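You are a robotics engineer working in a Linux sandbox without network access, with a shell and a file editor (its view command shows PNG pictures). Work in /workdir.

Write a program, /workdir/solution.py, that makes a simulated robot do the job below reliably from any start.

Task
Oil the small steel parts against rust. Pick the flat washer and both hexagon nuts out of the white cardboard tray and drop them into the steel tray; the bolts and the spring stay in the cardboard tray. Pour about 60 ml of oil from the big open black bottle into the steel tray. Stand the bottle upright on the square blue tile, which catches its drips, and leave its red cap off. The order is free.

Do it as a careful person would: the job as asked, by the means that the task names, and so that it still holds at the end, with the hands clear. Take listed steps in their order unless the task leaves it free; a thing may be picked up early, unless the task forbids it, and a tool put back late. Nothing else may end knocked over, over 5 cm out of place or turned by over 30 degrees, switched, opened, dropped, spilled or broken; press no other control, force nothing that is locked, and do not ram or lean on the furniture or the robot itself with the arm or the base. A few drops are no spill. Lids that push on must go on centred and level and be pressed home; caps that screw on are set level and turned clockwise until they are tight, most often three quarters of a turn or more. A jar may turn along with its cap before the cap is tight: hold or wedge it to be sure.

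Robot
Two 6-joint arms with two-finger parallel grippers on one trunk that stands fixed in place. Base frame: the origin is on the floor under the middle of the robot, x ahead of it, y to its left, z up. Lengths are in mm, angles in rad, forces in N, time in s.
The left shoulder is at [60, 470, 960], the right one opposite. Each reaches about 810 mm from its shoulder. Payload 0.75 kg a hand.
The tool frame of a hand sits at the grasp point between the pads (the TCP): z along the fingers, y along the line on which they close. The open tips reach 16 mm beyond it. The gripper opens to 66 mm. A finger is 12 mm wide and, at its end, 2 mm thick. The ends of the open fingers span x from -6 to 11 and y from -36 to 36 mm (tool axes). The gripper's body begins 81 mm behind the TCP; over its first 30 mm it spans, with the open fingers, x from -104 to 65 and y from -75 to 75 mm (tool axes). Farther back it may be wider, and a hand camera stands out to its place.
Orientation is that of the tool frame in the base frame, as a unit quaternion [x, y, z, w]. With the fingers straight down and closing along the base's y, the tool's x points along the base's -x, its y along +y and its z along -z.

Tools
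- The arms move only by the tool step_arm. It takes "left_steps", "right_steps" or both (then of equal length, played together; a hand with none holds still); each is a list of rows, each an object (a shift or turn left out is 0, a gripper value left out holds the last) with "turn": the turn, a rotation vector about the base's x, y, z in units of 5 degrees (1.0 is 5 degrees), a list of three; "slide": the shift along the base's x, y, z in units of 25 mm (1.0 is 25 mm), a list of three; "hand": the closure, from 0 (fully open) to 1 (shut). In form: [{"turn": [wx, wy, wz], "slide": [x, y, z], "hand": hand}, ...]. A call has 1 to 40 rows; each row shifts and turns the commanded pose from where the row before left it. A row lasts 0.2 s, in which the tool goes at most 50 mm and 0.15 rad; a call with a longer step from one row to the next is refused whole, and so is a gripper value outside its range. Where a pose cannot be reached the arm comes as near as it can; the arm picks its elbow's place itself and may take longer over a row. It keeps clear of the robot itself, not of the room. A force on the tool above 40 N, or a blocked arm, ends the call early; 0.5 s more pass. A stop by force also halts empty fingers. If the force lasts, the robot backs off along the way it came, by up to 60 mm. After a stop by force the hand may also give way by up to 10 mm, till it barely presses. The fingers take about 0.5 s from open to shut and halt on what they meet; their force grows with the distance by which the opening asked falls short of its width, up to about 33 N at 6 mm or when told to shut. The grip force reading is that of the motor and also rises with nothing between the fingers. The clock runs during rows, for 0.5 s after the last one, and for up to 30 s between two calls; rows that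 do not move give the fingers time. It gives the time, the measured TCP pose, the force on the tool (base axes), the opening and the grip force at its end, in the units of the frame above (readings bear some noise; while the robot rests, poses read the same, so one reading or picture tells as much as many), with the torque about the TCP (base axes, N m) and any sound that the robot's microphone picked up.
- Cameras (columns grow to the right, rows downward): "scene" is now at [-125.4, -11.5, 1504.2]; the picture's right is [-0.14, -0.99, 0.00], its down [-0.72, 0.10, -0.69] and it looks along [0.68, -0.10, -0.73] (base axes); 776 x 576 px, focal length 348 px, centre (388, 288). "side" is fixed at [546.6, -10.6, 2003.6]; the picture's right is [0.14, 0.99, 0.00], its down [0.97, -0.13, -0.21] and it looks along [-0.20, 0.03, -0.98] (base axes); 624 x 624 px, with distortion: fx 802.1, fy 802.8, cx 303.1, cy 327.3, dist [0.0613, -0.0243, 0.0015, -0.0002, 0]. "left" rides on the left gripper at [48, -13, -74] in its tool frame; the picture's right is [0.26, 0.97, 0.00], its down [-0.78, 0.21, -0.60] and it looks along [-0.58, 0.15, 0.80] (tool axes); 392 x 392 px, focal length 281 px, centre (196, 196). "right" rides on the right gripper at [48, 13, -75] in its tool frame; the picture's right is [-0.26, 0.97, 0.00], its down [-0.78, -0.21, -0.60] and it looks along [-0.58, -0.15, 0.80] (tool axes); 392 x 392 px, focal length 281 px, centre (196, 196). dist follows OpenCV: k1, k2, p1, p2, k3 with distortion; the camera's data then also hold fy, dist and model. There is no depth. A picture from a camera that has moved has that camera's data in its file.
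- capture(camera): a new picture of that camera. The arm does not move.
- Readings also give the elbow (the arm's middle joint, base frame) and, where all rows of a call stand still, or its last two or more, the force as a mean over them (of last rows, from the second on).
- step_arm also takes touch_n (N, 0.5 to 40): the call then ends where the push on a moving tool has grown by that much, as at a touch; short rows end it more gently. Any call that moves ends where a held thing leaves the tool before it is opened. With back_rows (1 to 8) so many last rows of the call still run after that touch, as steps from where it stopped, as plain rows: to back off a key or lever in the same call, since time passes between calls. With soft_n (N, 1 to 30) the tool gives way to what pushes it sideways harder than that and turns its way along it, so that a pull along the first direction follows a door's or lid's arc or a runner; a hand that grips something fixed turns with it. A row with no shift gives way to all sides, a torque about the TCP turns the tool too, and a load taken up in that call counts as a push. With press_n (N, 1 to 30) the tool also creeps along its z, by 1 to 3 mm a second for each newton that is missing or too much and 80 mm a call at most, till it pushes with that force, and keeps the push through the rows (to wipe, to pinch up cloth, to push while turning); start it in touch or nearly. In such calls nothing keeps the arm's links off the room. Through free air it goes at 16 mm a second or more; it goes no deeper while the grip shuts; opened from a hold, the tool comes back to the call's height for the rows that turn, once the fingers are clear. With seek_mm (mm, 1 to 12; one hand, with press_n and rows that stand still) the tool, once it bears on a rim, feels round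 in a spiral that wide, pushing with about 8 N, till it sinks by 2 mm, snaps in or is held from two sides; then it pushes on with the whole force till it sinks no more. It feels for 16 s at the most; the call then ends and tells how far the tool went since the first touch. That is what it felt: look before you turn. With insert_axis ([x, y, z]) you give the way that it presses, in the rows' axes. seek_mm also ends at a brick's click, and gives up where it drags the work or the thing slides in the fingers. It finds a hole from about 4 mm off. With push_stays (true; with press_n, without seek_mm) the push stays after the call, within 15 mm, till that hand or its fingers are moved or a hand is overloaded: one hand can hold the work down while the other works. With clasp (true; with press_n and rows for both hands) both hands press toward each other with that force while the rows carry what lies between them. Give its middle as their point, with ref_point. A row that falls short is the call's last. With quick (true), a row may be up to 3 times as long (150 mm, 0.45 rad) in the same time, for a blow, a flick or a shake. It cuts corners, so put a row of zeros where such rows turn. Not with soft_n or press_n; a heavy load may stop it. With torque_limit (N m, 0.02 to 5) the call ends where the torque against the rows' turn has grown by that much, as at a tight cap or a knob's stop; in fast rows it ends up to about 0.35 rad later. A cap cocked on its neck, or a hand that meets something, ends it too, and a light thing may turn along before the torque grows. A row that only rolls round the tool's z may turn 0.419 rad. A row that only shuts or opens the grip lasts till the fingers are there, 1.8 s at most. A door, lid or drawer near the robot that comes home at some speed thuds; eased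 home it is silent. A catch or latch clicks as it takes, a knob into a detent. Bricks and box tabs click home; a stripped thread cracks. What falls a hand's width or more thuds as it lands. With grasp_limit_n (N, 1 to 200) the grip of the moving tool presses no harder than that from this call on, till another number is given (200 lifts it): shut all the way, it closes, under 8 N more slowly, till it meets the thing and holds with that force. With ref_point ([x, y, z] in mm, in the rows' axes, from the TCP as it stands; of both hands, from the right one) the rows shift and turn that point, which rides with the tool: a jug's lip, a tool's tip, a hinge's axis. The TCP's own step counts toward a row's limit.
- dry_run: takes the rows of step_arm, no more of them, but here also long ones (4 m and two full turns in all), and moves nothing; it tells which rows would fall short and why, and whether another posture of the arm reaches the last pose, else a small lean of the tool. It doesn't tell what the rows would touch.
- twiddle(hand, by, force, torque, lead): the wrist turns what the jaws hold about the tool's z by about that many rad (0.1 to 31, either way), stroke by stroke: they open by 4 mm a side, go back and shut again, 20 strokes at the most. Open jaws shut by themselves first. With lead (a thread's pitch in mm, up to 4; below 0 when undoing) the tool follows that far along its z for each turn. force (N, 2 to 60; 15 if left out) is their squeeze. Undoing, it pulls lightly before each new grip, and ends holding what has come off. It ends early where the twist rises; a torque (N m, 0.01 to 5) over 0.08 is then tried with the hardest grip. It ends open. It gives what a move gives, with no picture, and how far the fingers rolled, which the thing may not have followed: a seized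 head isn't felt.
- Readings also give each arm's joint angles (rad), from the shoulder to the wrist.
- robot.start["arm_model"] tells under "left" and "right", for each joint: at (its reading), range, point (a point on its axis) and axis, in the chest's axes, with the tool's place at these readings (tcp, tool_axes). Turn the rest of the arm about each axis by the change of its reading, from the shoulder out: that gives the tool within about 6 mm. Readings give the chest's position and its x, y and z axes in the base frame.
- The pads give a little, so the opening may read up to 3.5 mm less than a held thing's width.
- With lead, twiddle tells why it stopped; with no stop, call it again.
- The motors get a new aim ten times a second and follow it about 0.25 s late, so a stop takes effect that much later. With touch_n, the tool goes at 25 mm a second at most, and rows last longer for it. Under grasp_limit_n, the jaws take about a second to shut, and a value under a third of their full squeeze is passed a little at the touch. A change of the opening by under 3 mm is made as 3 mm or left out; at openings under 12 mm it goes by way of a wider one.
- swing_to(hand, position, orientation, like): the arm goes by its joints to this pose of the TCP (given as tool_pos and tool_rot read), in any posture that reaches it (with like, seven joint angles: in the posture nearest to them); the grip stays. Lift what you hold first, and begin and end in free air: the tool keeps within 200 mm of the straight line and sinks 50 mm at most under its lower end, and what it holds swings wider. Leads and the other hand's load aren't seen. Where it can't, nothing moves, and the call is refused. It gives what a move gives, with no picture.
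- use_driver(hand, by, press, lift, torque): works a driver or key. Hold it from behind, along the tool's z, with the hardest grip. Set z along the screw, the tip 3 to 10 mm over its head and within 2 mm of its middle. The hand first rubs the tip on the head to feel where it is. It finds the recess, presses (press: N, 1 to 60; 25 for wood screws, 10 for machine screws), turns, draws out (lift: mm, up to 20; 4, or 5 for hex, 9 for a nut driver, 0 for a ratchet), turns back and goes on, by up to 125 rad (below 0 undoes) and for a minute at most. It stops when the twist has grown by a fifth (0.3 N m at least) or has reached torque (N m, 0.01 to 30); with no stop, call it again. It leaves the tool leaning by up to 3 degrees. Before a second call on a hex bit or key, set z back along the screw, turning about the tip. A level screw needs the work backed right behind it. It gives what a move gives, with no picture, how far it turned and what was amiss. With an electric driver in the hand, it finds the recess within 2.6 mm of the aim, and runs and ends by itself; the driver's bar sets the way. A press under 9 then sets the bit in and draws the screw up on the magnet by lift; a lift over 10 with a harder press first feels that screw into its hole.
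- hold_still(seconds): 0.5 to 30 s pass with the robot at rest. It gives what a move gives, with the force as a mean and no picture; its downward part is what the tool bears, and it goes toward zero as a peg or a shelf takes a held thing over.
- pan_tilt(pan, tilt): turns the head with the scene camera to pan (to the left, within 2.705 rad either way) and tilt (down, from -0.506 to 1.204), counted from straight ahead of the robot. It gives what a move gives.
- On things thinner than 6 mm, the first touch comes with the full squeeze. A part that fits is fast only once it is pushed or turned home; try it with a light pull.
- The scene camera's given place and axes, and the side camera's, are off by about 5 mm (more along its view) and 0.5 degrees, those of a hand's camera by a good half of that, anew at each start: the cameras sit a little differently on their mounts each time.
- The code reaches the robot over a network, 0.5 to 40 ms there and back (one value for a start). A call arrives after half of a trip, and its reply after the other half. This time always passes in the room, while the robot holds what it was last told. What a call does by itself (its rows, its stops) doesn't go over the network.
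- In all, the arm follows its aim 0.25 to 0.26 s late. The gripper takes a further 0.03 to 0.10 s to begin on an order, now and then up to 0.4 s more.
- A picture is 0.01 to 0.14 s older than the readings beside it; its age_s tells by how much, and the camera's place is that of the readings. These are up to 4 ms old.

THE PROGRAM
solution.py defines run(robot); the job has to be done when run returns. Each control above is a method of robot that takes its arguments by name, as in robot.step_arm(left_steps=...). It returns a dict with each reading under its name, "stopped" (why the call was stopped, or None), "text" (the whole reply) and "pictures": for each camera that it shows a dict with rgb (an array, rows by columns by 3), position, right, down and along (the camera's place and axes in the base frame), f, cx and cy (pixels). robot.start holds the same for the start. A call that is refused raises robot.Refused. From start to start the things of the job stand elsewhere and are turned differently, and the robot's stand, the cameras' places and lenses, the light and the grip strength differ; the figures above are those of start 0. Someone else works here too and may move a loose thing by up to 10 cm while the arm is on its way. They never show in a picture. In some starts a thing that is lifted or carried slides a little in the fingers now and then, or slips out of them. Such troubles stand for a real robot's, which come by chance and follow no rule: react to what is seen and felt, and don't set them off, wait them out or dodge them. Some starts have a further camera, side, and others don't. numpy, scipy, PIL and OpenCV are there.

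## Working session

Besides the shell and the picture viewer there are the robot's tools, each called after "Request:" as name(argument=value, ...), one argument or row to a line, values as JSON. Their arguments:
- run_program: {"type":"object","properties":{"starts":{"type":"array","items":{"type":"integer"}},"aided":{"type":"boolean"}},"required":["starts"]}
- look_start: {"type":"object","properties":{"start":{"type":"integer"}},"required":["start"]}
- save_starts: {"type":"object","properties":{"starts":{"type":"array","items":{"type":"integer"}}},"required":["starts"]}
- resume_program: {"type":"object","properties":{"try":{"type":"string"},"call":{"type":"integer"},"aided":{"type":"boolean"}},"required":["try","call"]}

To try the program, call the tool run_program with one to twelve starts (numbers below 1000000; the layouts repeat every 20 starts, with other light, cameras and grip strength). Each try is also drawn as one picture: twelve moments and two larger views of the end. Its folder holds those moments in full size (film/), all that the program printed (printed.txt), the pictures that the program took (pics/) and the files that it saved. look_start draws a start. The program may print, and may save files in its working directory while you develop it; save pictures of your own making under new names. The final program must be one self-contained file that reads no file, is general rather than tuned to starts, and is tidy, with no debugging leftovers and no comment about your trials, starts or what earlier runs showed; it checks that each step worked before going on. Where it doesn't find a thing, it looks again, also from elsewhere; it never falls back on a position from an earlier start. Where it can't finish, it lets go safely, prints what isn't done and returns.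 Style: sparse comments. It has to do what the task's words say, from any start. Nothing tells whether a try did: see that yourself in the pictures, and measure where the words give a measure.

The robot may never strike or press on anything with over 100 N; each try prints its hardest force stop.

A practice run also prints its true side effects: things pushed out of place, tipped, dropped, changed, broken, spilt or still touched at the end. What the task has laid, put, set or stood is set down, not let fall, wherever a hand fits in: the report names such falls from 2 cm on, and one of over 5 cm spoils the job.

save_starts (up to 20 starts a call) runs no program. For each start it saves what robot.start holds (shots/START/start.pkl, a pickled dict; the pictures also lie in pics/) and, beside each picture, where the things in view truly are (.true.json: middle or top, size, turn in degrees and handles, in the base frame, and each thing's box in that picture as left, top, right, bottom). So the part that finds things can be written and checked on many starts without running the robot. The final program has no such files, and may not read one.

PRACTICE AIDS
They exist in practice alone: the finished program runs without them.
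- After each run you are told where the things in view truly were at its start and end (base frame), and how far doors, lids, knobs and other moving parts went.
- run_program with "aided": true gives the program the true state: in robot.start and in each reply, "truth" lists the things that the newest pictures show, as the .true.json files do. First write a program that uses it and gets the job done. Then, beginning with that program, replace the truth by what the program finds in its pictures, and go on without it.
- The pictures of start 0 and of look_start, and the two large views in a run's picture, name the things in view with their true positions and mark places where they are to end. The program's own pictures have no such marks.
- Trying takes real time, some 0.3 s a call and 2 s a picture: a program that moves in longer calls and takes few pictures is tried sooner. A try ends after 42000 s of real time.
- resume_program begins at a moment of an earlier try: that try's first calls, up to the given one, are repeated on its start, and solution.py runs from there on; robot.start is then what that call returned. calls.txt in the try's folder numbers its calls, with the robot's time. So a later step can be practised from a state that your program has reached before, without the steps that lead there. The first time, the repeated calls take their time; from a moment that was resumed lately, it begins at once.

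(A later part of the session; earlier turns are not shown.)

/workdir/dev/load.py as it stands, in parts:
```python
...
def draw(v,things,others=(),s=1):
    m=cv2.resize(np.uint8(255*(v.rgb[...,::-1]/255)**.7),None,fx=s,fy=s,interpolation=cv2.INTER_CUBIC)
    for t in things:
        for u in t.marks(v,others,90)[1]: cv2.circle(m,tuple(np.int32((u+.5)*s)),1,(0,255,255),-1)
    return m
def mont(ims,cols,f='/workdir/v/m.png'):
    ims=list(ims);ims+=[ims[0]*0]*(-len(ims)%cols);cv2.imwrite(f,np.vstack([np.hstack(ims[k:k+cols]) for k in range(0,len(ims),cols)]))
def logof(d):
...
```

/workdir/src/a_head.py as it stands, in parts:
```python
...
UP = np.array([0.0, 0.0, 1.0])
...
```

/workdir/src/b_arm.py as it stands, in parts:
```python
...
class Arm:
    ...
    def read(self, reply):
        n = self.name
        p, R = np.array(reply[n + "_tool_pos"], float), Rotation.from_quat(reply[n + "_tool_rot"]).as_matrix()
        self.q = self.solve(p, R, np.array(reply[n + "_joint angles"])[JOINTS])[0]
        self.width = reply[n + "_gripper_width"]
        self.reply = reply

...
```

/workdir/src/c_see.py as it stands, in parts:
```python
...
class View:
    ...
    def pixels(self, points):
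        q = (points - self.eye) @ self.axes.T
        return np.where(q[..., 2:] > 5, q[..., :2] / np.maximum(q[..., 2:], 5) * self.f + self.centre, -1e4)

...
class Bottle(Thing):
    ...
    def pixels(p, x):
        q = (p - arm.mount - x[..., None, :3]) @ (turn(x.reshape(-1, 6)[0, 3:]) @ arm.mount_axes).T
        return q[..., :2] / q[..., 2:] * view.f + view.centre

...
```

View /workdir/v/m.png

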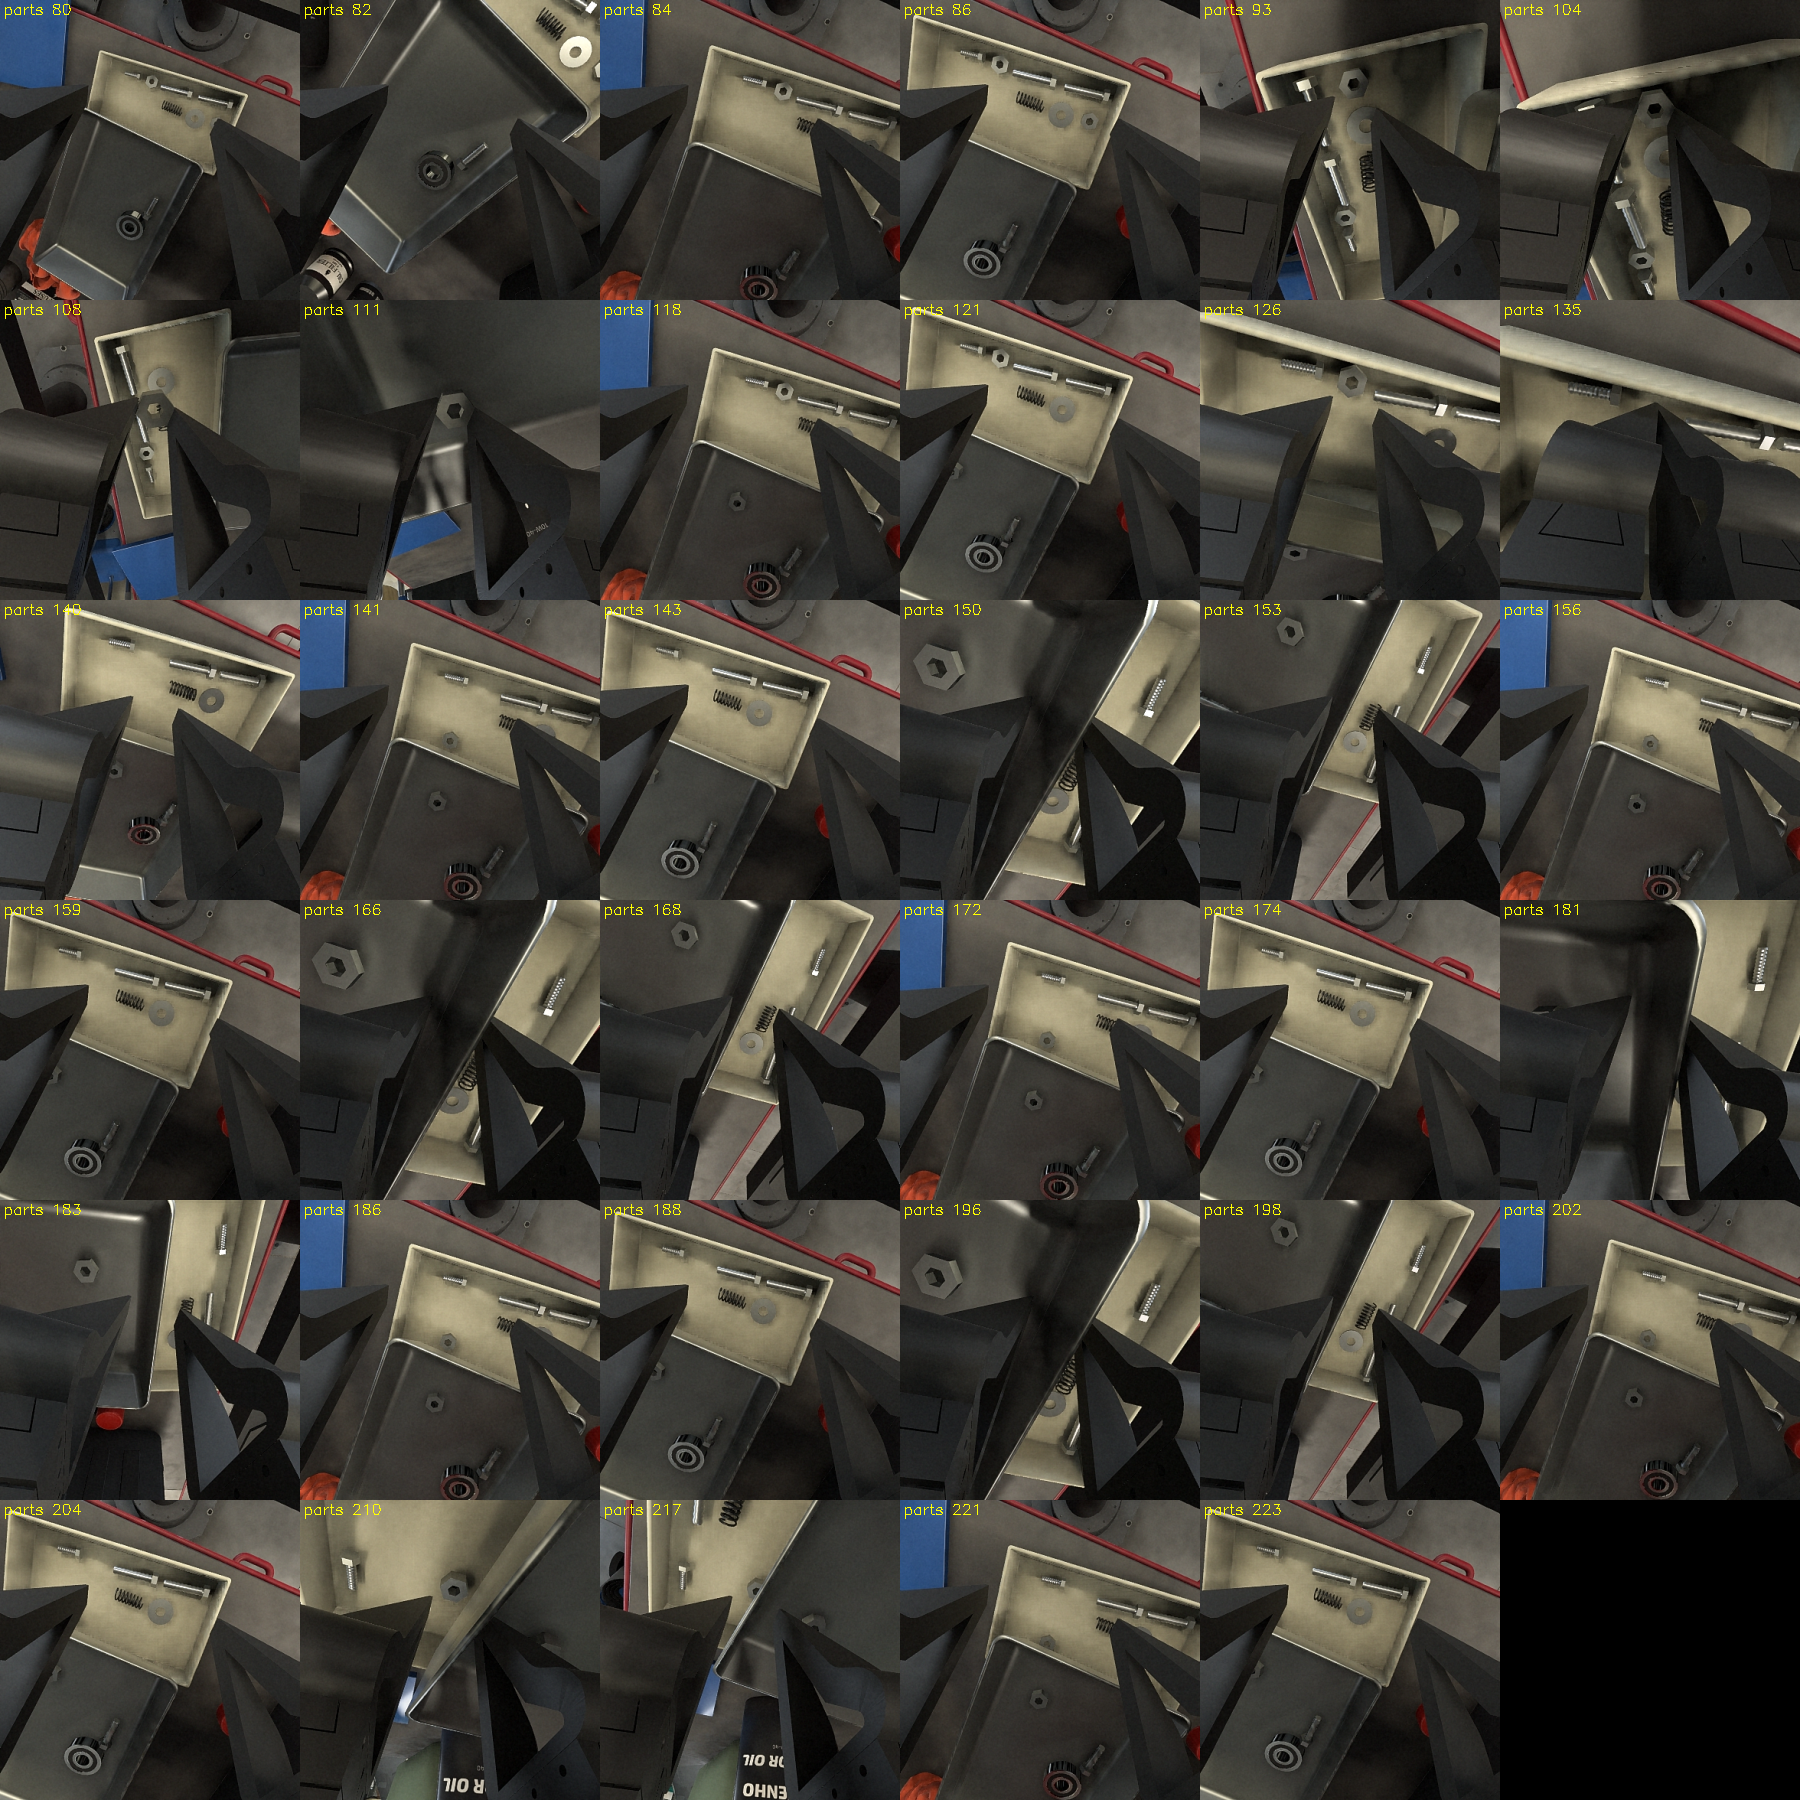

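```bash
cd /workdir && grep -n "" runs/018_start0/out.txt | sed -n 18,50p | cut -c1-200;  grep -n "" runs/018_start0/out.txt | tail -22 | cut -c1-200; cat runs/018_start0/printed.txt | head -40
```

```text
18:d0       t=101.9 l p=[362.6 200.6 933.5] err=[0.5 0.3 1.5] [-0.   0.1  0.1] F=[ 0.1 -0.2  7.3] S=6.2 w=21.2 q=[0.77, 0.27, 1.65, -0.09, 1.33, -1.13] 
19:d0       t=102.8 l p=[363.1 200.  932.9] err=[ 0.9 -0.2  0.9] [-0.1 -0.1  0.1] F=[ 1.2 -2.7  7.6] S=9.3 w=21.2 q=[0.77, 0.27, 1.65, -0.09, 1.33, -1.13] 
20:grip     t=104.1 l p=[363.5 200.  932.8] err=[ 1.3 -0.3  0.8] [-0.  -0.2  0.1] F=[ 2.5 -2.2  8.6] S=11.0 w=17.4 q=[0.77, 0.27, 1.65, -0.1, 1.33, -1.13] 
21:lifted   t=107.6 l p=[ 355.   179.7 1054.9] err=[ 0.3 -0.1 -0.2] [-0.2  0.  -0.1] F=[-10.9  12.5  -7.1] S=-17.1 w=17.4 q=[0.81, 0.24, 1.29, -0.08, 1.73, -1.16] 
22:drop     t=111.3 l p=[457.3  98.7 987. ] err=[ 1.9 -0.8 -2.7] [-0.1  0.1 -0.1] F=[ 3.3 -2.3  6.9] S=8.3 w=17.4 q=[0.72, 0.46, 1.18, 0.07, 1.23, -1.3] 
23:[(np.float32(0.86), 'nut', array([347.4, 100.3, 914. ])), (np.float32(0.88), 'washer', array([371.9, 178.1, 914. ]))]
24:pinch nut [347.4 100.3 914. ] 0.42 -175.0 [ -8.7  -0.8 -99.6] 23.1
25:hover    t=125.9 l p=[358.6 102.4 967.8] err=[ 1.1  1.2 -0.2] [ 0.2 -0.3 -0.1] F=[ 1.6 -1.7  6.5] S=7.4 w=23.2 q=[0.82, 0.44, 1.25, 0.14, 1.52, 0.87] 
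26:seen [array([ 0. , -0.5,  0. ])]
27:d30      t=127.1 l p=[356.8 101.1 961.8] err=[-0.2  0.5 -0.2] [ 0.2 -0.3 -0.3] F=[ 4.  -1.8  6. ] S=8.4 w=23.2 q=[0.83, 0.44, 1.27, 0.14, 1.5, 0.87] 
28:d24      t=128.0 l p=[356.   99.9 956.4] err=[-0.4 -0.7  0.4] [-0.1 -0.  -0.2] F=[ 2.8 -2.1  5.8] S=7.6 w=23.2 q=[0.83, 0.45, 1.28, 0.15, 1.48, 0.87] 
29:d19      t=128.9 l p=[355.6  99.1 950.6] err=[-0.4 -1.5 -0.4] [-0.1  0.2 -0.1] F=[ 2.4 -2.6  5.2] S=7.2 w=23.2 q=[0.83, 0.46, 1.29, 0.15, 1.47, 0.87] 
30:d15      t=129.9 l p=[355.2  99.6 945.2] err=[-0.4 -1.  -1.8] [-0.1  0.2  0. ] F=[ 2.2 -2.6  6.6] S=8.6 w=23.2 q=[0.83, 0.46, 1.31, 0.15, 1.45, 0.87] 
31:d11      t=130.8 l p=[354.7 100.3 941.3] err=[-0.6 -0.2 -1.7] [-0.1  0.2 -0.3] F=[ 0.7 -1.4  5.1] S=5.2 w=23.2 q=[0.83, 0.46, 1.32, 0.15, 1.44, 0.86] 
32:d8       t=131.7 l p=[355.2 101.  940.6] err=[0.2 0.5 0.5] [0.1 0.1 0.3] F=[-2.   2.6  3.3] S=-0.5 w=23.2 q=[0.83, 0.46, 1.32, 0.15, 1.43, 0.87] 
33:d5       t=132.6 l p=[355.5  99.9 938.2] err=[ 0.7 -0.6  1.1] [-0.2 -0.1  0. ] F=[ 3.2 -5.1  7.4] S=11.7 w=23.2 q=[0.83, 0.46, 1.33, 0.15, 1.42, 0.87] 
34:d2.5     t=133.6 l p=[354.8  99.2 935.9] err=[ 0.2 -1.3  1.4] [-0.3 -0.3 -0.1] F=[ 6.2 -6.9  8.3] S=15.8 w=23.2 q=[0.83, 0.46, 1.34, 0.15, 1.41, 0.87] 
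35:grip     t=134.9 l p=[354.5  99.6 935. ] err=[-0.  -0.9  0.5] [-0.1 -0.2 -0.1] F=[-0.7  0.   3.3] S=3.9 w=0.0 q=[0.83, 0.46, 1.34, 0.15, 1.41, 0.87] 
36:lifted   t=139.7 l p=[ 363.5  101.8 1058.5] err=[-1.7  0.4  2. ] [-0.2  0.  -0.1] F=[-15.7  14.3  -9.8] S=-19.2 w=22.9 q=[0.81, 0.47, 0.91, 0.15, 1.83, 0.88] 
37:[(np.float32(0.8), 'nut', array([412.4,  88.1, 914. ])), (np.float32(0.88), 'washer', array([371.9, 178.1, 914. ]))]
38:pinch nut [412.4  88.1 914. ] 2.32 -80.0 [  3.  -17.1 -98.5] 23.4
39:hover    t=150.4 l p=[410.3 103.4 968.9] err=[0.5 0.9 1.4] [-0.  -0.2  0.3] F=[ 4.8 -2.   9.8] S=12.5 w=23.8 q=[0.74, 0.42, 1.29, 0.17, 1.3, 2.43] 
40:seen []
41:lifted   t=153.0 l p=[ 409.5  120.1 1052.3] err=[ 2.3  2.4 -2.8] [0.6 0.1 0.3] F=[-0.7 -0.8 -6.9] S=-6.1 w=23.8 q=[0.71, 0.38, 1.08, 0.16, 1.57, 2.44] 
42:[(np.float32(0.8), 'nut', array([412.3,  88.6, 914. ])), (np.float32(0.88), 'washer', array([371.4, 178.1, 914. ]))]
43:pinch nut [412.3  88.6 914. ] 2.28 -80.0 [  3.  -17.1 -98.5] 23.4
44:hover    t=165.8 l p=[409.9 103.7 968.4] err=[0.1 0.8 1. ] [-0.  -0.   0.1] F=[ 7.5 -5.4 15.4] S=21.3 w=23.8 q=[0.74, 0.42, 1.29, 0.17, 1.3, 2.43] 
45:seen []
46:lifted   t=168.3 l p=[ 405.7  116.9 1054.1] err=[-1.4 -1.3 -1. ] [-0.  -0.2 -0. ] F=[-0.5 -1.6 -8.4] S=-7.2 w=23.8 q=[0.72, 0.37, 1.09, 0.17, 1.56, 2.44] 
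47:[(np.float32(0.8), 'nut', array([412.9,  88.1, 914. ])), (np.float32(0.88), 'washer', array([371.5, 177.6, 914. ]))]
48:pinch nut [412.9  88.1 914. ] 2.67 -100.0 [ -1.5  -8.6 -99.6] 24.8
49:hover    t=180.8 l p=[415.   93.5 968.8] err=[ 1.1 -0.7  0.9] [-0.5 -0.  -0. ] F=[ 8.  -4.6 10.6] S=16.1 w=24.9 q=[0.75, 0.53, 1.11, 0.15, 1.47, 2.11] 
50:seen []
46:lifted   t=168.3 l p=[ 405.7  116.9 1054.1] err=[-1.4 -1.3 -1. ] [-0.  -0.2 -0. ] F=[-0.5 -1.6 -8.4] S=-7.2 w=23.8 q=[0.72, 0.37, 1.09, 0.17, 1.56, 2.44] 
47:[(np.float32(0.8), 'nut', array([412.9,  88.1, 914. ])), (np.float32(0.88), 'washer', array([371.5, 177.6, 914. ]))]
48:pinch nut [412.9  88.1 914. ] 2.67 -100.0 [ -1.5  -8.6 -99.6] 24.8
49:hover    t=180.8 l p=[415.   93.5 968.8] err=[ 1.1 -0.7  0.9] [-0.5 -0.  -0. ] F=[ 8.  -4.6 10.6] S=16.1 w=24.9 q=[0.75, 0.53, 1.11, 0.15, 1.47, 2.11] 
50:seen []
51:lifted   t=183.3 l p=[ 414.2  102.3 1051.3] err=[-1.1  0.5 -5.3] [0.4 0.1 0.2] F=[-17.8  16.1 -10.7] S=-20.5 w=24.9 q=[0.74, 0.54, 0.82, 0.14, 1.76, 2.12] 
52:[(np.float32(0.8), 'nut', array([412.4,  88.1, 914. ])), (np.float32(0.87), 'washer', array([371.5, 177.6, 914. ]))]
53:pinch nut [412.4  88.1 914. ] 2.33 -80.0 [  3.  -17.1 -98.5] 23.4
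54:hover    t=195.6 l p=[410.1  98.6 969.1] err=[ 0.3 -3.8  1.7] [-0.1  0.3  0.3] F=[ 4.6 -3.1  8.3] S=11.3 w=22.9 q=[0.74, 0.44, 1.26, 0.18, 1.32, 2.44] 
55:seen []
56:lifted   t=198.1 l p=[ 404.6  118.8 1054. ] err=[-2.6  1.2 -1.1] [ 0.3  0.  -0.1] F=[-1.6 -0.6 -8. ] S=-7.6 w=23.2 q=[0.72, 0.36, 1.1, 0.17, 1.56, 2.44] 
57:[(np.float32(0.76), 'nut', array([412.4,  87.6, 914. ])), (np.float32(0.88), 'washer', array([372. , 177.6, 914. ]))]
58:pinch nut [412.4  87.6 914. ] 2.44 100.0 [  4.5 -25.5 -96.6] 23.4
59:hover    t=210.4 l p=[409.2  98.8 970.3] err=[-1.2 -0.5  1.8] [-0.2  0.1 -0.3] F=[ 6.1 -2.7 14.9] S=18.5 w=23.8 q=[0.72, 0.39, 1.34, 0.24, 1.23, -0.77] 
60:seen [array([-0.5,  0.4,  0. ])]
61:d30      t=211.6 l p=[410.3  97.9 969.7] err=[ 0.2 -0.4  7. ] [-0.7 -0.4 -0.2] F=[ 6.5 -3.3 19. ] S=23.2 w=23.5 q=[0.72, 0.39, 1.35, 0.25, 1.21, -0.77] 
62:d30      t=212.5 l p=[410.2  97.5 969.7] err=[ 0.2 -0.8  7.1] [-0.8 -0.5 -0.2] F=[-3.9  4.1 15.4] S=10.7 w=23.8 q=[0.72, 0.39, 1.35, 0.25, 1.21, -0.77] 
63:d30      t=213.4 l p=[410.6  97.  969.9] err=[ 0.6 -1.2  7.3] [-0.9 -0.7 -0.1] F=[ 3.4 -0.3 21.4] S=22.6 w=23.5 q=[0.72, 0.39, 1.35, 0.25, 1.2, -0.77] 
64:d11      t=214.4 l p=[420.2  97.5 967.7] err=[ 9.3  4.  23.4] [-1.6 -3.   0.5] F=[ 1.2  5.4 30.5] S=28.3 w=24.6 q=[0.71, 0.39, 1.36, 0.23, 1.15, -0.77] 
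65:lifted   t=217.4 l p=[ 403.8  121.9 1019.5] err=[ -2.   -0.6 -34.9] [ 3.6  3.8 -0.5] F=[-1.3 -1.1 -7.3] S=-6.5 w=23.8 q=[0.69, 0.37, 1.2, 0.23, 1.48, -0.75] 
66:[(np.float32(0.54), 'nut', array([414. ,  86.3, 914. ])), (np.float32(0.88), 'washer', array([372.1, 176.6, 914. ]))]
67:TROUBLE the fingers have no room round a nut
TROUBLE the fingers have no room round a nut
```

```bash
cd /workdir && for s in 19 12; do echo "== $s"; grep -E "^(moved|TRUE|grip|pre|STOP|TROUBLE|met|left|right)" runs/018_start$s/out.txt | cut -c1-190 | tail -n +7 | head -70; done
```

```text
== 19
grip     t=194.0 l p=[318.3 130.5 930.8] err=[ 0.3 -0.8  2.1] [-0.2 -0.2 -0. ] F=[ 3.3 -4.3 14.9] S=18.3 w=25.9 q=[0.94, 0.25, 1.68, -0.03, 1.13, 0.96] 
moved? steel tray 0.178 0.179 [-4.3 -0.6] 0.0 [-4.2 -0.3]
moved? oil bottle 0.223 0.224 [0.  1.4] 0.5 [-0.5  1.1]
moved? blue tile 0.341 0.342 [0.6 0.8] -0.5 [0.5 1. ]
TRUE sighted bottle-tile [205.  27. 107.] yaw 142.0 tilt 0 | est [205.5  29.1] 142.9
moved? oil bottle 0.33 0.33 [-3.8  0.8] 1.5 [-3.6  0.9]
pre      t=248.9 r p=[ 417.1 -187.  1193.7] err=[-1.7  2.  -2. ] [-0.1 -0.  -0. ] F=[10.4 11.5  9.5] S=11.3 w=65.9 q=[0.87, -0.11, 1.51, -0.6, 1.07, 0.81] 
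moved? oil bottle 0.258 0.259 [ 1.4 -0.6] -0.5 [ 0.9 -0.3]
pre      t=253.6 r p=[ 482.2 -182.3 1150. ] err=[ 2.2 -4.  -0.6] [-0.   0.2 -0.1] F=[-12.3  -9.2  -7.3] S=-12.2 w=65.9 q=[0.74, 0.03, 1.49, -0.56, 0.9, 0.77] 
moved? oil bottle 0.153 0.171 [0. 0.] 0.8 [-10.7 -35.4]
moved? oil bottle 0.077 0.23 [-4.9  0.7] 3.8 [11.  35.2]
moved? blue tile 0.34 0.34 [ 0.  -0.8] 0.3 [ 0.2 -0.7]
TRUE sighted bottle-tile [205.  27. 107.] yaw 142.0 tilt 0 | est [204.5  30. ] 143.2
moved? oil bottle 0.218 0.218 [0.6 0. ] 0.3 [0.6 0. ]
moved? blue tile 0.341 0.342 [0.  0.8] 0.0 [-0.4  1. ]
TRUE sighted bottle-tile [205.  27. 107.] yaw 142.0 tilt 0 | est [205.   29.1] 143.4
moved? oil bottle 0.332 0.332 [-4.1  0.8] 1.5 [-3.6  1. ]
pre      t=292.5 r p=[ 417.7 -188.9 1194.5] err=[-0.4  0.5 -1.2] [-0.3  0.4  0. ] F=[10.2 10.1  9.3] S=10.8 w=65.9 q=[0.87, -0.11, 1.51, -0.58, 1.08, 0.79] 
moved? oil bottle 0.266 0.265 [ 3.2 -0.6] -1.8 [ 2.6 -0.3]
pre      t=297.4 r p=[ 479.2 -175.6 1149.6] err=[-0.4  2.9 -1. ] [-0.1  0.1  0.1] F=[-11.1  -8.3  -6. ] S=-10.7 w=65.9 q=[0.76, 0.04, 1.49, -0.57, 0.91, 0.78] 
moved? oil bottle 0.158 0.176 [3.3 0. ] 1.0 [-14.4 -32.6]
moved? oil bottle 0.075 0.229 [-0.8 -2.9] -4.8 [15.5 31.7]
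moved? blue tile 0.34 0.34 [ 0.6 -0.6] 0.0 [ 0.3 -0.4]
TRUE sighted bottle-tile [205.  27. 107.] yaw 142.0 tilt 0 | est [204.2  29. ] 142.4
moved? oil bottle 0.221 0.22 [0.  0.6] -0.8 [0.6 0.7]
moved? blue tile 0.34 0.34 [-0.6  0.6] -0.5 [-0.4  0.7]
TRUE sighted bottle-tile [205.  27. 107.] yaw 142.0 tilt 0 | est [204.7  29. ] 141.6
moved? oil bottle 0.328 0.329 [-3.5  0.8] 3.6 [-3.7  1. ]
pre      t=336.9 r p=[ 419.6 -186.8 1194.5] err=[ 1.5  1.4 -1.3] [-0.1 -0.1 -0.2] F=[10.7 10.7  9.3] S=11.1 w=65.9 q=[0.87, -0.1, 1.5, -0.61, 1.08, 0.82] 
moved? oil bottle 0.254 0.252 [2.7 0. ] -2.3 [4.1 0.3]
pre      t=341.4 r p=[ 477.8 -179.2 1151.2] err=[-2.  -1.7  0.6] [-0.   0.3  0.2] F=[-12.5  -8.3  -6.6] S=-11.5 w=65.9 q=[0.76, 0.03, 1.49, -0.57, 0.92, 0.78] 
moved? oil bottle 0.147 0.165 [-0.7 -0.6] 2.3 [-11.2 -32.9]
moved? oil bottle 0.077 0.228 [-3.8 -2.7] -6.9 [12.  32.2]
moved? blue tile 0.34 0.34 [0. 0.] 0.5 [ 0.2 -0.2]
TRUE sighted bottle-tile [205.  27. 107.] yaw 142.0 tilt 0 | est [204.8  29.1] 143.2
moved? oil bottle 0.221 0.221 [ 0.  -0.6] -1.5 [-0.  -0.6]
moved? blue tile 0.341 0.339 [0. 0.] -0.3 [-0.1 -0.5]
TRUE sighted bottle-tile [205.  27. 107.] yaw 142.0 tilt 0 | est [204.8  28.6] 141.6
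moved? oil bottle 0.331 0.331 [-2.6  1.4] 2.5 [-3.4  1.4]
pre      t=381.6 r p=[ 419.1 -187.3 1193.4] err=[-0.   0.8 -2.3] [-0.2  0.2  0. ] F=[10.9 12.3  9.6] S=11.6 w=65.9 q=[0.87, -0.1, 1.5, -0.6, 1.08, 0.81] 
moved? oil bottle 0.263 0.262 [ 2.  -0.6] -0.8 [ 1.7 -0.6]
pre      t=386.3 r p=[ 478.6 -176.9 1149.4] err=[-0.9  1.  -1.2] [ 0.1  0.3 -0.2] F=[-12.   -8.5  -6. ] S=-10.8 w=65.9 q=[0.76, 0.04, 1.48, -0.58, 0.92, 0.8] 
moved? oil bottle 0.155 0.173 [9.7 1.7] 9.4 [-15.  -31.5]
moved? oil bottle 0.073 0.23 [ 1.4 -2.5] 3.3 [16.1 31.2]
moved? blue tile 0.336 0.338 [ 0.6 -0.6] -0.5 [ 0.7 -0.2]
TRUE sighted bottle-tile [205.  27. 107.] yaw 142.0 tilt 0 | est [204.2  29.7] 142.9
moved? oil bottle 0.221 0.222 [ 0.  -0.6] -0.8 [ 0.  -0.6]
moved? blue tile 0.342 0.343 [-0.6  0.6] 0.3 [-0.7  0.4]
TRUE sighted bottle-tile [205.  27. 107.] yaw 142.0 tilt 0 | est [204.8  28.6] 142.2
moved? oil bottle 0.328 0.329 [-3.5  1.4] 3.1 [-3.8  1.4]
pre      t=425.4 r p=[ 418.1 -188.  1192.3] err=[-0.2  0.5 -3.4] [0.1 0.1 0. ] F=[10.2 11.9  8.7] S=10.7 w=65.9 q=[0.87, -0.11, 1.52, -0.6, 1.07, 0.82] 
moved? oil bottle 0.263 0.263 [ 2.5 -0.8] -1.5 [ 2.5 -0.8]
pre      t=429.9 r p=[ 479.2 -176.1 1150.7] err=[0.5 2.2 0.2] [-0.2  0.2  0.1] F=[-11.8  -9.   -6.5] S=-11.3 w=65.9 q=[0.76, 0.04, 1.48, -0.57, 0.92, 0.79] 
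moved? oil bottle 0.14 0.173 [1.5 0. ] 1.5 [-10.2 -32.2]
moved? oil bottle 0.077 0.231 [-2.9 -1.5] -3.8 [12.7 31.7]
moved? blue tile 0.338 0.338 [ 0.6 -0.6] 0.3 [ 0.7 -0.2]
TRUE sighted bottle-tile [205.  27. 107.] yaw 142.0 tilt 0 | est [204.8  29.1] 142.7
moved? oil bottle 0.223 0.223 [-0. -0.] -1.0 [-0.1  0.3]
moved? blue tile 0.338 0.337 [-0.6  0.6] -0.3 [-0.7  0.7]
TRUE sighted bottle-tile [205.  27. 107.] yaw 142.0 tilt 0 | est [205.3  28.5] 141.6
moved? oil bottle 0.329 0.329 [-3.5  1.4] 2.8 [-3.4  1.4]
pre      t=467.1 r p=[ 419.3 -187.5 1195.5] err=[ 0.6  0.6 -0.3] [-0.2 -0.   0. ] F=[10.1 11.7  8.9] S=10.7 w=65.9 q=[0.87, -0.1, 1.5, -0.6, 1.09, 0.81] 
moved? oil bottle 0.266 0.267 [ 2.5 -0.6] -1.3 [ 2.1 -0.5]
pre      t=471.5 r p=[ 478.5 -176.5 1148.7] err=[-1.1  1.4 -1.8] [0.1 0.  0.2] F=[-11.5  -9.2  -6.4] S=-11.3 w=65.9 q=[0.76, 0.04, 1.49, -0.58, 0.91, 0.8] 
moved? oil bottle 0.165 0.177 [ 2.5 -0.6] 1.8 [-51.5  -5. ]
grip     t=482.0 r p=[ 524.7 -171.4 1123.9] err=[ 2.7 -0.5  3.4] [ 0.4 -0.6 -0.3] F=[-2.7 -3.8  0.7] S=-0.7 w=32.8 q=[0.69, 0.16, 1.42, -0.57, 0.82, 0.79] 
moved? blue tile 0.319 0.319 [-4.3  0.8] 1.0 [-4.6  1. ]
TROUBLE it could not be brought there
== 12
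grip     t=175.0 l p=[318.4 128.8 930.3] err=[ 0.5 -0.6  1.6] [-0.4  0.1 -0.3] F=[-0.1 -4.  11.9] S=12.8 w=25.9 q=[0.99, 0.26, 1.66, -0.13, 1.13, 0.94] 
moved? steel tray 0.132 0.129 [-5.5  0. ] 1.0 [-5.7  0.4]
moved? oil bottle 0.206 0.206 [ 1.4 -1.5] 2.3 [ 1.2 -1.7]
moved? blue tile 0.37 0.371 [-0.8  0.8] 0.3 [-1.1  0.9]
TRUE sighted bottle-tile [285.  68. 107.] yaw 147.0 tilt 0 | est [285.1  68.8] 148.8
moved? oil bottle 0.339 0.339 [-3.2  2.7] 0.5 [-3.2  3. ]
pre      t=229.8 r p=[ 496.3 -181.9 1190.4] err=[-0.2 -0.6 -5.3] [-0.2  0.2  0.3] F=[14.5 13.5  9.5] S=11.6 w=65.9 q=[0.73, 0.08, 1.3, -0.49, 1.0, 0.6] 
moved? oil bottle 0.211 0.211 [ 5.3 -1.2] -0.8 [ 5.  -1.2]
pre      t=234.6 r p=[ 561.6 -170.6 1152.4] err=[0.9 0.3 1.8] [ 0.4  0.1 -0.3] F=[-15.  -10.9  -7.5] S=-11.9 w=65.9 q=[0.65, 0.27, 1.16, -0.45, 0.91, 0.56] 
moved? oil bottle 0.214 0.215 [-11.3   3.5] 1.3 [-11.4   3.4]
moved? oil bottle 0.214 0.214 [ 9.9 -5.5] -3.3 [ 9.8 -5.4]
moved? blue tile 0.365 0.365 [0. 0.] -0.8 [-0.3  0.1]
TRUE sighted bottle-tile [285.  68. 107.] yaw 147.0 tilt 0 | est [285.8  68.2] 146.7
moved? oil bottle 0.206 0.206 [0.6 0. ] 2.5 [0.4 0.4]
moved? blue tile 0.365 0.366 [-0.6  0.6] 1.3 [-0.3  0.6]
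TRUE sighted bottle-tile [285.  68. 107.] yaw 147.0 tilt 0 | est [286.9  67.6] 149.3
moved? oil bottle 0.343 0.343 [-4.3  3.5] 0.0 [-3.9  3. ]
pre      t=272.7 r p=[ 498.6 -181.3 1191.6] err=[ 1.9 -0.  -4.1] [-0.4 -0.  -0.2] F=[14.7 12.4  9.2] S=11.2 w=65.9 q=[0.73, 0.09, 1.28, -0.5, 1.0, 0.6] 
moved? oil bottle 0.203 0.206 [0.2 3.9] 6.4 [-1.  4.]
pre      t=277.4 r p=[ 555.3 -170.5 1153.6] err=[-0.4 -0.9  3. ] [ 0.8  0.2 -0.1] F=[-15.5 -10.3  -7.1] S=-11.6 w=65.9 q=[0.65, 0.25, 1.19, -0.45, 0.9, 0.56] 
moved? oil bottle 0.202 0.198 [-14.1   0.6] -1.3 [-5.2  1.7]
moved? oil bottle 0.211 0.21 [17.4 -4.3] -1.3 [17.1 -4.5]
moved? blue tile 0.361 0.361 [ 0.6 -1.4] -1.8 [ 0.3 -1.3]
TRUE sighted bottle-tile [285.  68. 107.] yaw 147.0 tilt 0 | est [285.4  68.7] 146.7
moved? oil bottle 0.207 0.206 [0. 0.] -0.5 [0.2 0.4]
moved? blue tile 0.365 0.366 [0.  0.6] 0.3 [-0.3  1.5]
TRUE sighted bottle-tile [285.  68. 107.] yaw 147.0 tilt 0 | est [285.4  68.1] 146.2
moved? oil bottle 0.341 0.34 [-3.5  3.5] 3.1 [-3.6  3.4]
pre      t=316.1 r p=[ 496.9 -178.1 1191.2] err=[ 0.6  1.3 -4.5] [-0.3 -0.  -0. ] F=[14.9 13.4 10.1] S=12.1 w=65.9 q=[0.75, 0.1, 1.27, -0.52, 1.02, 0.63] 
moved? oil bottle 0.202 0.19 [ 4.1 -3.5] -3.3 [4. 7.]
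pre      t=320.9 r p=[ 559.5 -173.4 1154.5] err=[ 0.2 -0.9  3.9] [ 0.3 -0.2 -0.1] F=[-14.9  -9.8  -7.4] S=-11.6 w=65.9 q=[0.65, 0.26, 1.17, -0.47, 0.92, 0.58] 
moved? oil bottle 0.22 0.217 [-5.   1.8] 0.0 [-5.5  3.6]
grip     t=334.0 r p=[ 595.1 -163.9 1119.8] err=[ 1.5 -0.3 -0.7] [-0.2 -0.4 -0.1] F=[-13.3 -10.4  -1. ] S=-4.1 w=37.7 q=[0.62, 0.39, 1.1, -0.48, 0.85, 0.58] 
moved? blue tile 0.365 0.365 [-0.8  0.6] 0.8 [-1.1  0.5]
moved? oil bottle 0.22 0.221 [-0.6  3.5] -1.8 [-0.7  3.3]
moved? blue tile 0.327 0.327 [ 0.8 -2. ] 0.0 [ 1.1 -2. ]
TRUE sighted bottle-tile [ -2.   9. 115.] yaw 27.0 tilt 0 | est [-0.2  8.5] 26.1
moved? oil bottle 0.348 0.348 [-0.3  3.5] 1.0 [-1.   3.9]
pre      t=386.4 r p=[ 222.1 -266.5 1103. ] err=[-0.4  1.6 -0.2] [ 0.2 -0.3  0.1] F=[0.7 8.  6.7] S=8.3 w=65.7 q=[1.42, -0.78, 2.33, -0.81, 1.13, 1.12] 
moved? oil bottle 0.257 0.258 [ 2.3 -3.3] 0.3 [ 2.5 -3.1]
grip     t=404.3 r p=[ 315.6 -226.8 1028.5] err=[0.7 1.2 0.5] [0.1 0.  0.1] F=[-5.2 -9.2  0.1] S=-5.8 w=55.4 q=[0.98, -0.45, 2.38, -0.89, 0.55, 1.13] 
TRUE held bottle-tile [ -1.   8. 116.] yaw 27.0 tilt 0 | est [2.3 8.2] 26.1
TRUE tipped bottle-tile [176. 181. 159.] yaw 45.0 tilt 69 | est [2.3 8.2] 26.1
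moved? blue tile 0.341 0.341 [-0.8  1.5] -0.3 [-0.8  1.8]
moved? oil bottle 0.221 0.222 [-19.6 -12.6] -5.1 [-19.3 -12.5]
moved? blue tile 0.329 0.329 [ 1.4 -2. ] 0.3 [ 1.4 -1.9]
TRUE sighted bottle-tile [-12.  -7. 115.] yaw 22.0 tilt 0 | est [-11.7  -6.8] 22.6
moved? oil bottle 0.224 0.223 [ 0.  -0.6] -1.0 [ 0.1 -0.6]
moved? blue tile 0.33 0.33 [-0.6  0. ] 0.0 [-0.5  0.1]
TRUE sighted bottle-tile [-12.  -7. 115.] yaw 22.0 tilt 0 | est [-11.1  -7.3] 21.6
moved? oil bottle 0.324 0.325 [-0.1  2.2] -1.5 [-0.4  2.7]
pre      t=539.5 r p=[ 225.1 -305.7 1205.1] err=[-1.   1.1  1.3] [-0.  -0.4  0.4] F=[5.4 3.8 9.9] S=8.6 w=65.7 q=[0.92, -0.9, 2.02, -0.17, 1.13, 0.16] 
moved? oil bottle 0.265 0.264 [ 3.4 -2.8] -0.3 [ 3.4 -2.9]
pre      t=543.5 r p=[ 272.  -269.  1157.9] err=[-0.1  0.8 -0.7] [0.4 0.1 0.1] F=[-3.8 -0.6  7. ] S=5.5 w=65.7 q=[0.8, -0.76, 2.13, -0.07, 0.86, 0.08] 
moved? oil bottle 0.268 0.269 [2.6 1.2] -3.3 [2.2 0.8]
grip     t=553.6 r p=[ 305.4 -243.  1126.8] err=[ 0.4  0.3 -1.7] [-0.8 -0.2 -0.1] F=[-1.5  1.1  4.3] S=3.3 w=37.9 q=[0.78, -0.62, 2.16, -0.09, 0.7, 0.07] 
moved? blue tile 0.367 0.367 [-0.8  2.1] -0.3 [-0.8  2.2]
moved? oil bottle 0.223 0.224 [-12.    2.7] -1.8 [-12.2   2.6]
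moved? blue tile 0.33 0.33 [ 1.4 -2. ] 0.3 [ 1.4 -1.9]
TRUE sighted bottle-tile [-13.   7. 116.] yaw 26.0 tilt 0 | est [-11.7   7.8] 25.9
moved? oil bottle 0.221 0.221 [ 0.  -0.6] -1.0 [-0.2 -0.9]
moved? blue tile 0.33 0.329 [0. 0.] 0.0 [-0.3 -0.1]
TRUE sighted bottle-tile [-13.   7. 116.] yaw 26.0 tilt 0 | est [-11.7   7.2] 24.9
moved? oil bottle 0.332 0.333 [-0.6  4.1] 2.0 [-1.  4.]
pre      t=603.8 r p=[ 230.2 -293.9 1206. ] err=[ 1.7 -0.4  2.3] [-0.1 -0.   0.3] F=[ 5.   2.8 10.5] S=9.4 w=65.9 q=[0.88, -0.86, 2.0, -0.1, 1.1, 0.08] 
moved? oil bottle 0.28 0.284 [-0.6  0. ] 0.3 [-0.4 -0. ]
pre      t=607.9 r p=[ 267.3 -247.1 1155.5] err=[-5.6  5.8 -3.1] [0.1 0.1 0.4] F=[-2.9  0.   6.5] S=5.2 w=65.9 q=[0.88, -0.72, 2.12, -0.11, 0.84, 0.12] 
moved? oil bottle 0.266 0.268 [ 2.6 -2.9] -0.5 [ 2.2 -3.1]
grip     t=617.7 r p=[ 305.6 -228.8 1126.2] err=[ 0.8  0.5 -2.3] [-0.6 -0.1  0.1] F=[-7.6 -5.7 -2.4] S=-4.0 w=38.6 q=[0.79, -0.58, 2.14, -0.04, 0.68, 0.02] 
moved? oil bottle 0.22 0.219 [-2.9 -0. ] -0.3 [-3.1  0. ]
```

```bash
cd /workdir && cat > dev/w1.py <<'EOF'
exec(open('/workdir/dev/load.py').read())
ims=[]
for d,ts in(('018_start19',(248.9,253.6)),('018_start12',(229.8,234.6)),('018_start1',None)):
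    A,T,V,L=logof(d)
    if ts is None:
        ts=[float(l.split('t=')[1].split()[0]) for l in open(f'/workdir/runs/{d}/out.txt') if l.startswith('pre')][:2]
    for t in ts:
        vs=[v for v in V if abs(v.clock-t)<0.06]
        for th,p in zip(T,vs[0].places): th.place[:]=p
        for v in vs[:2]:
            if v.cam=='scene':
                m=draw(v,[T[3]],T,2);c=np.int32(v.pixels(T[3].at+100*UP)*2);m=m[max(c[1]-196,0):max(c[1]-196,0)+392,c[0]-196:c[0]+196]
            else: m=draw(v,[T[3]],T,1)
            ims.append(m)
mont(ims,4)
EOF
python3 dev/w1.py
```

```text
(no output)
```

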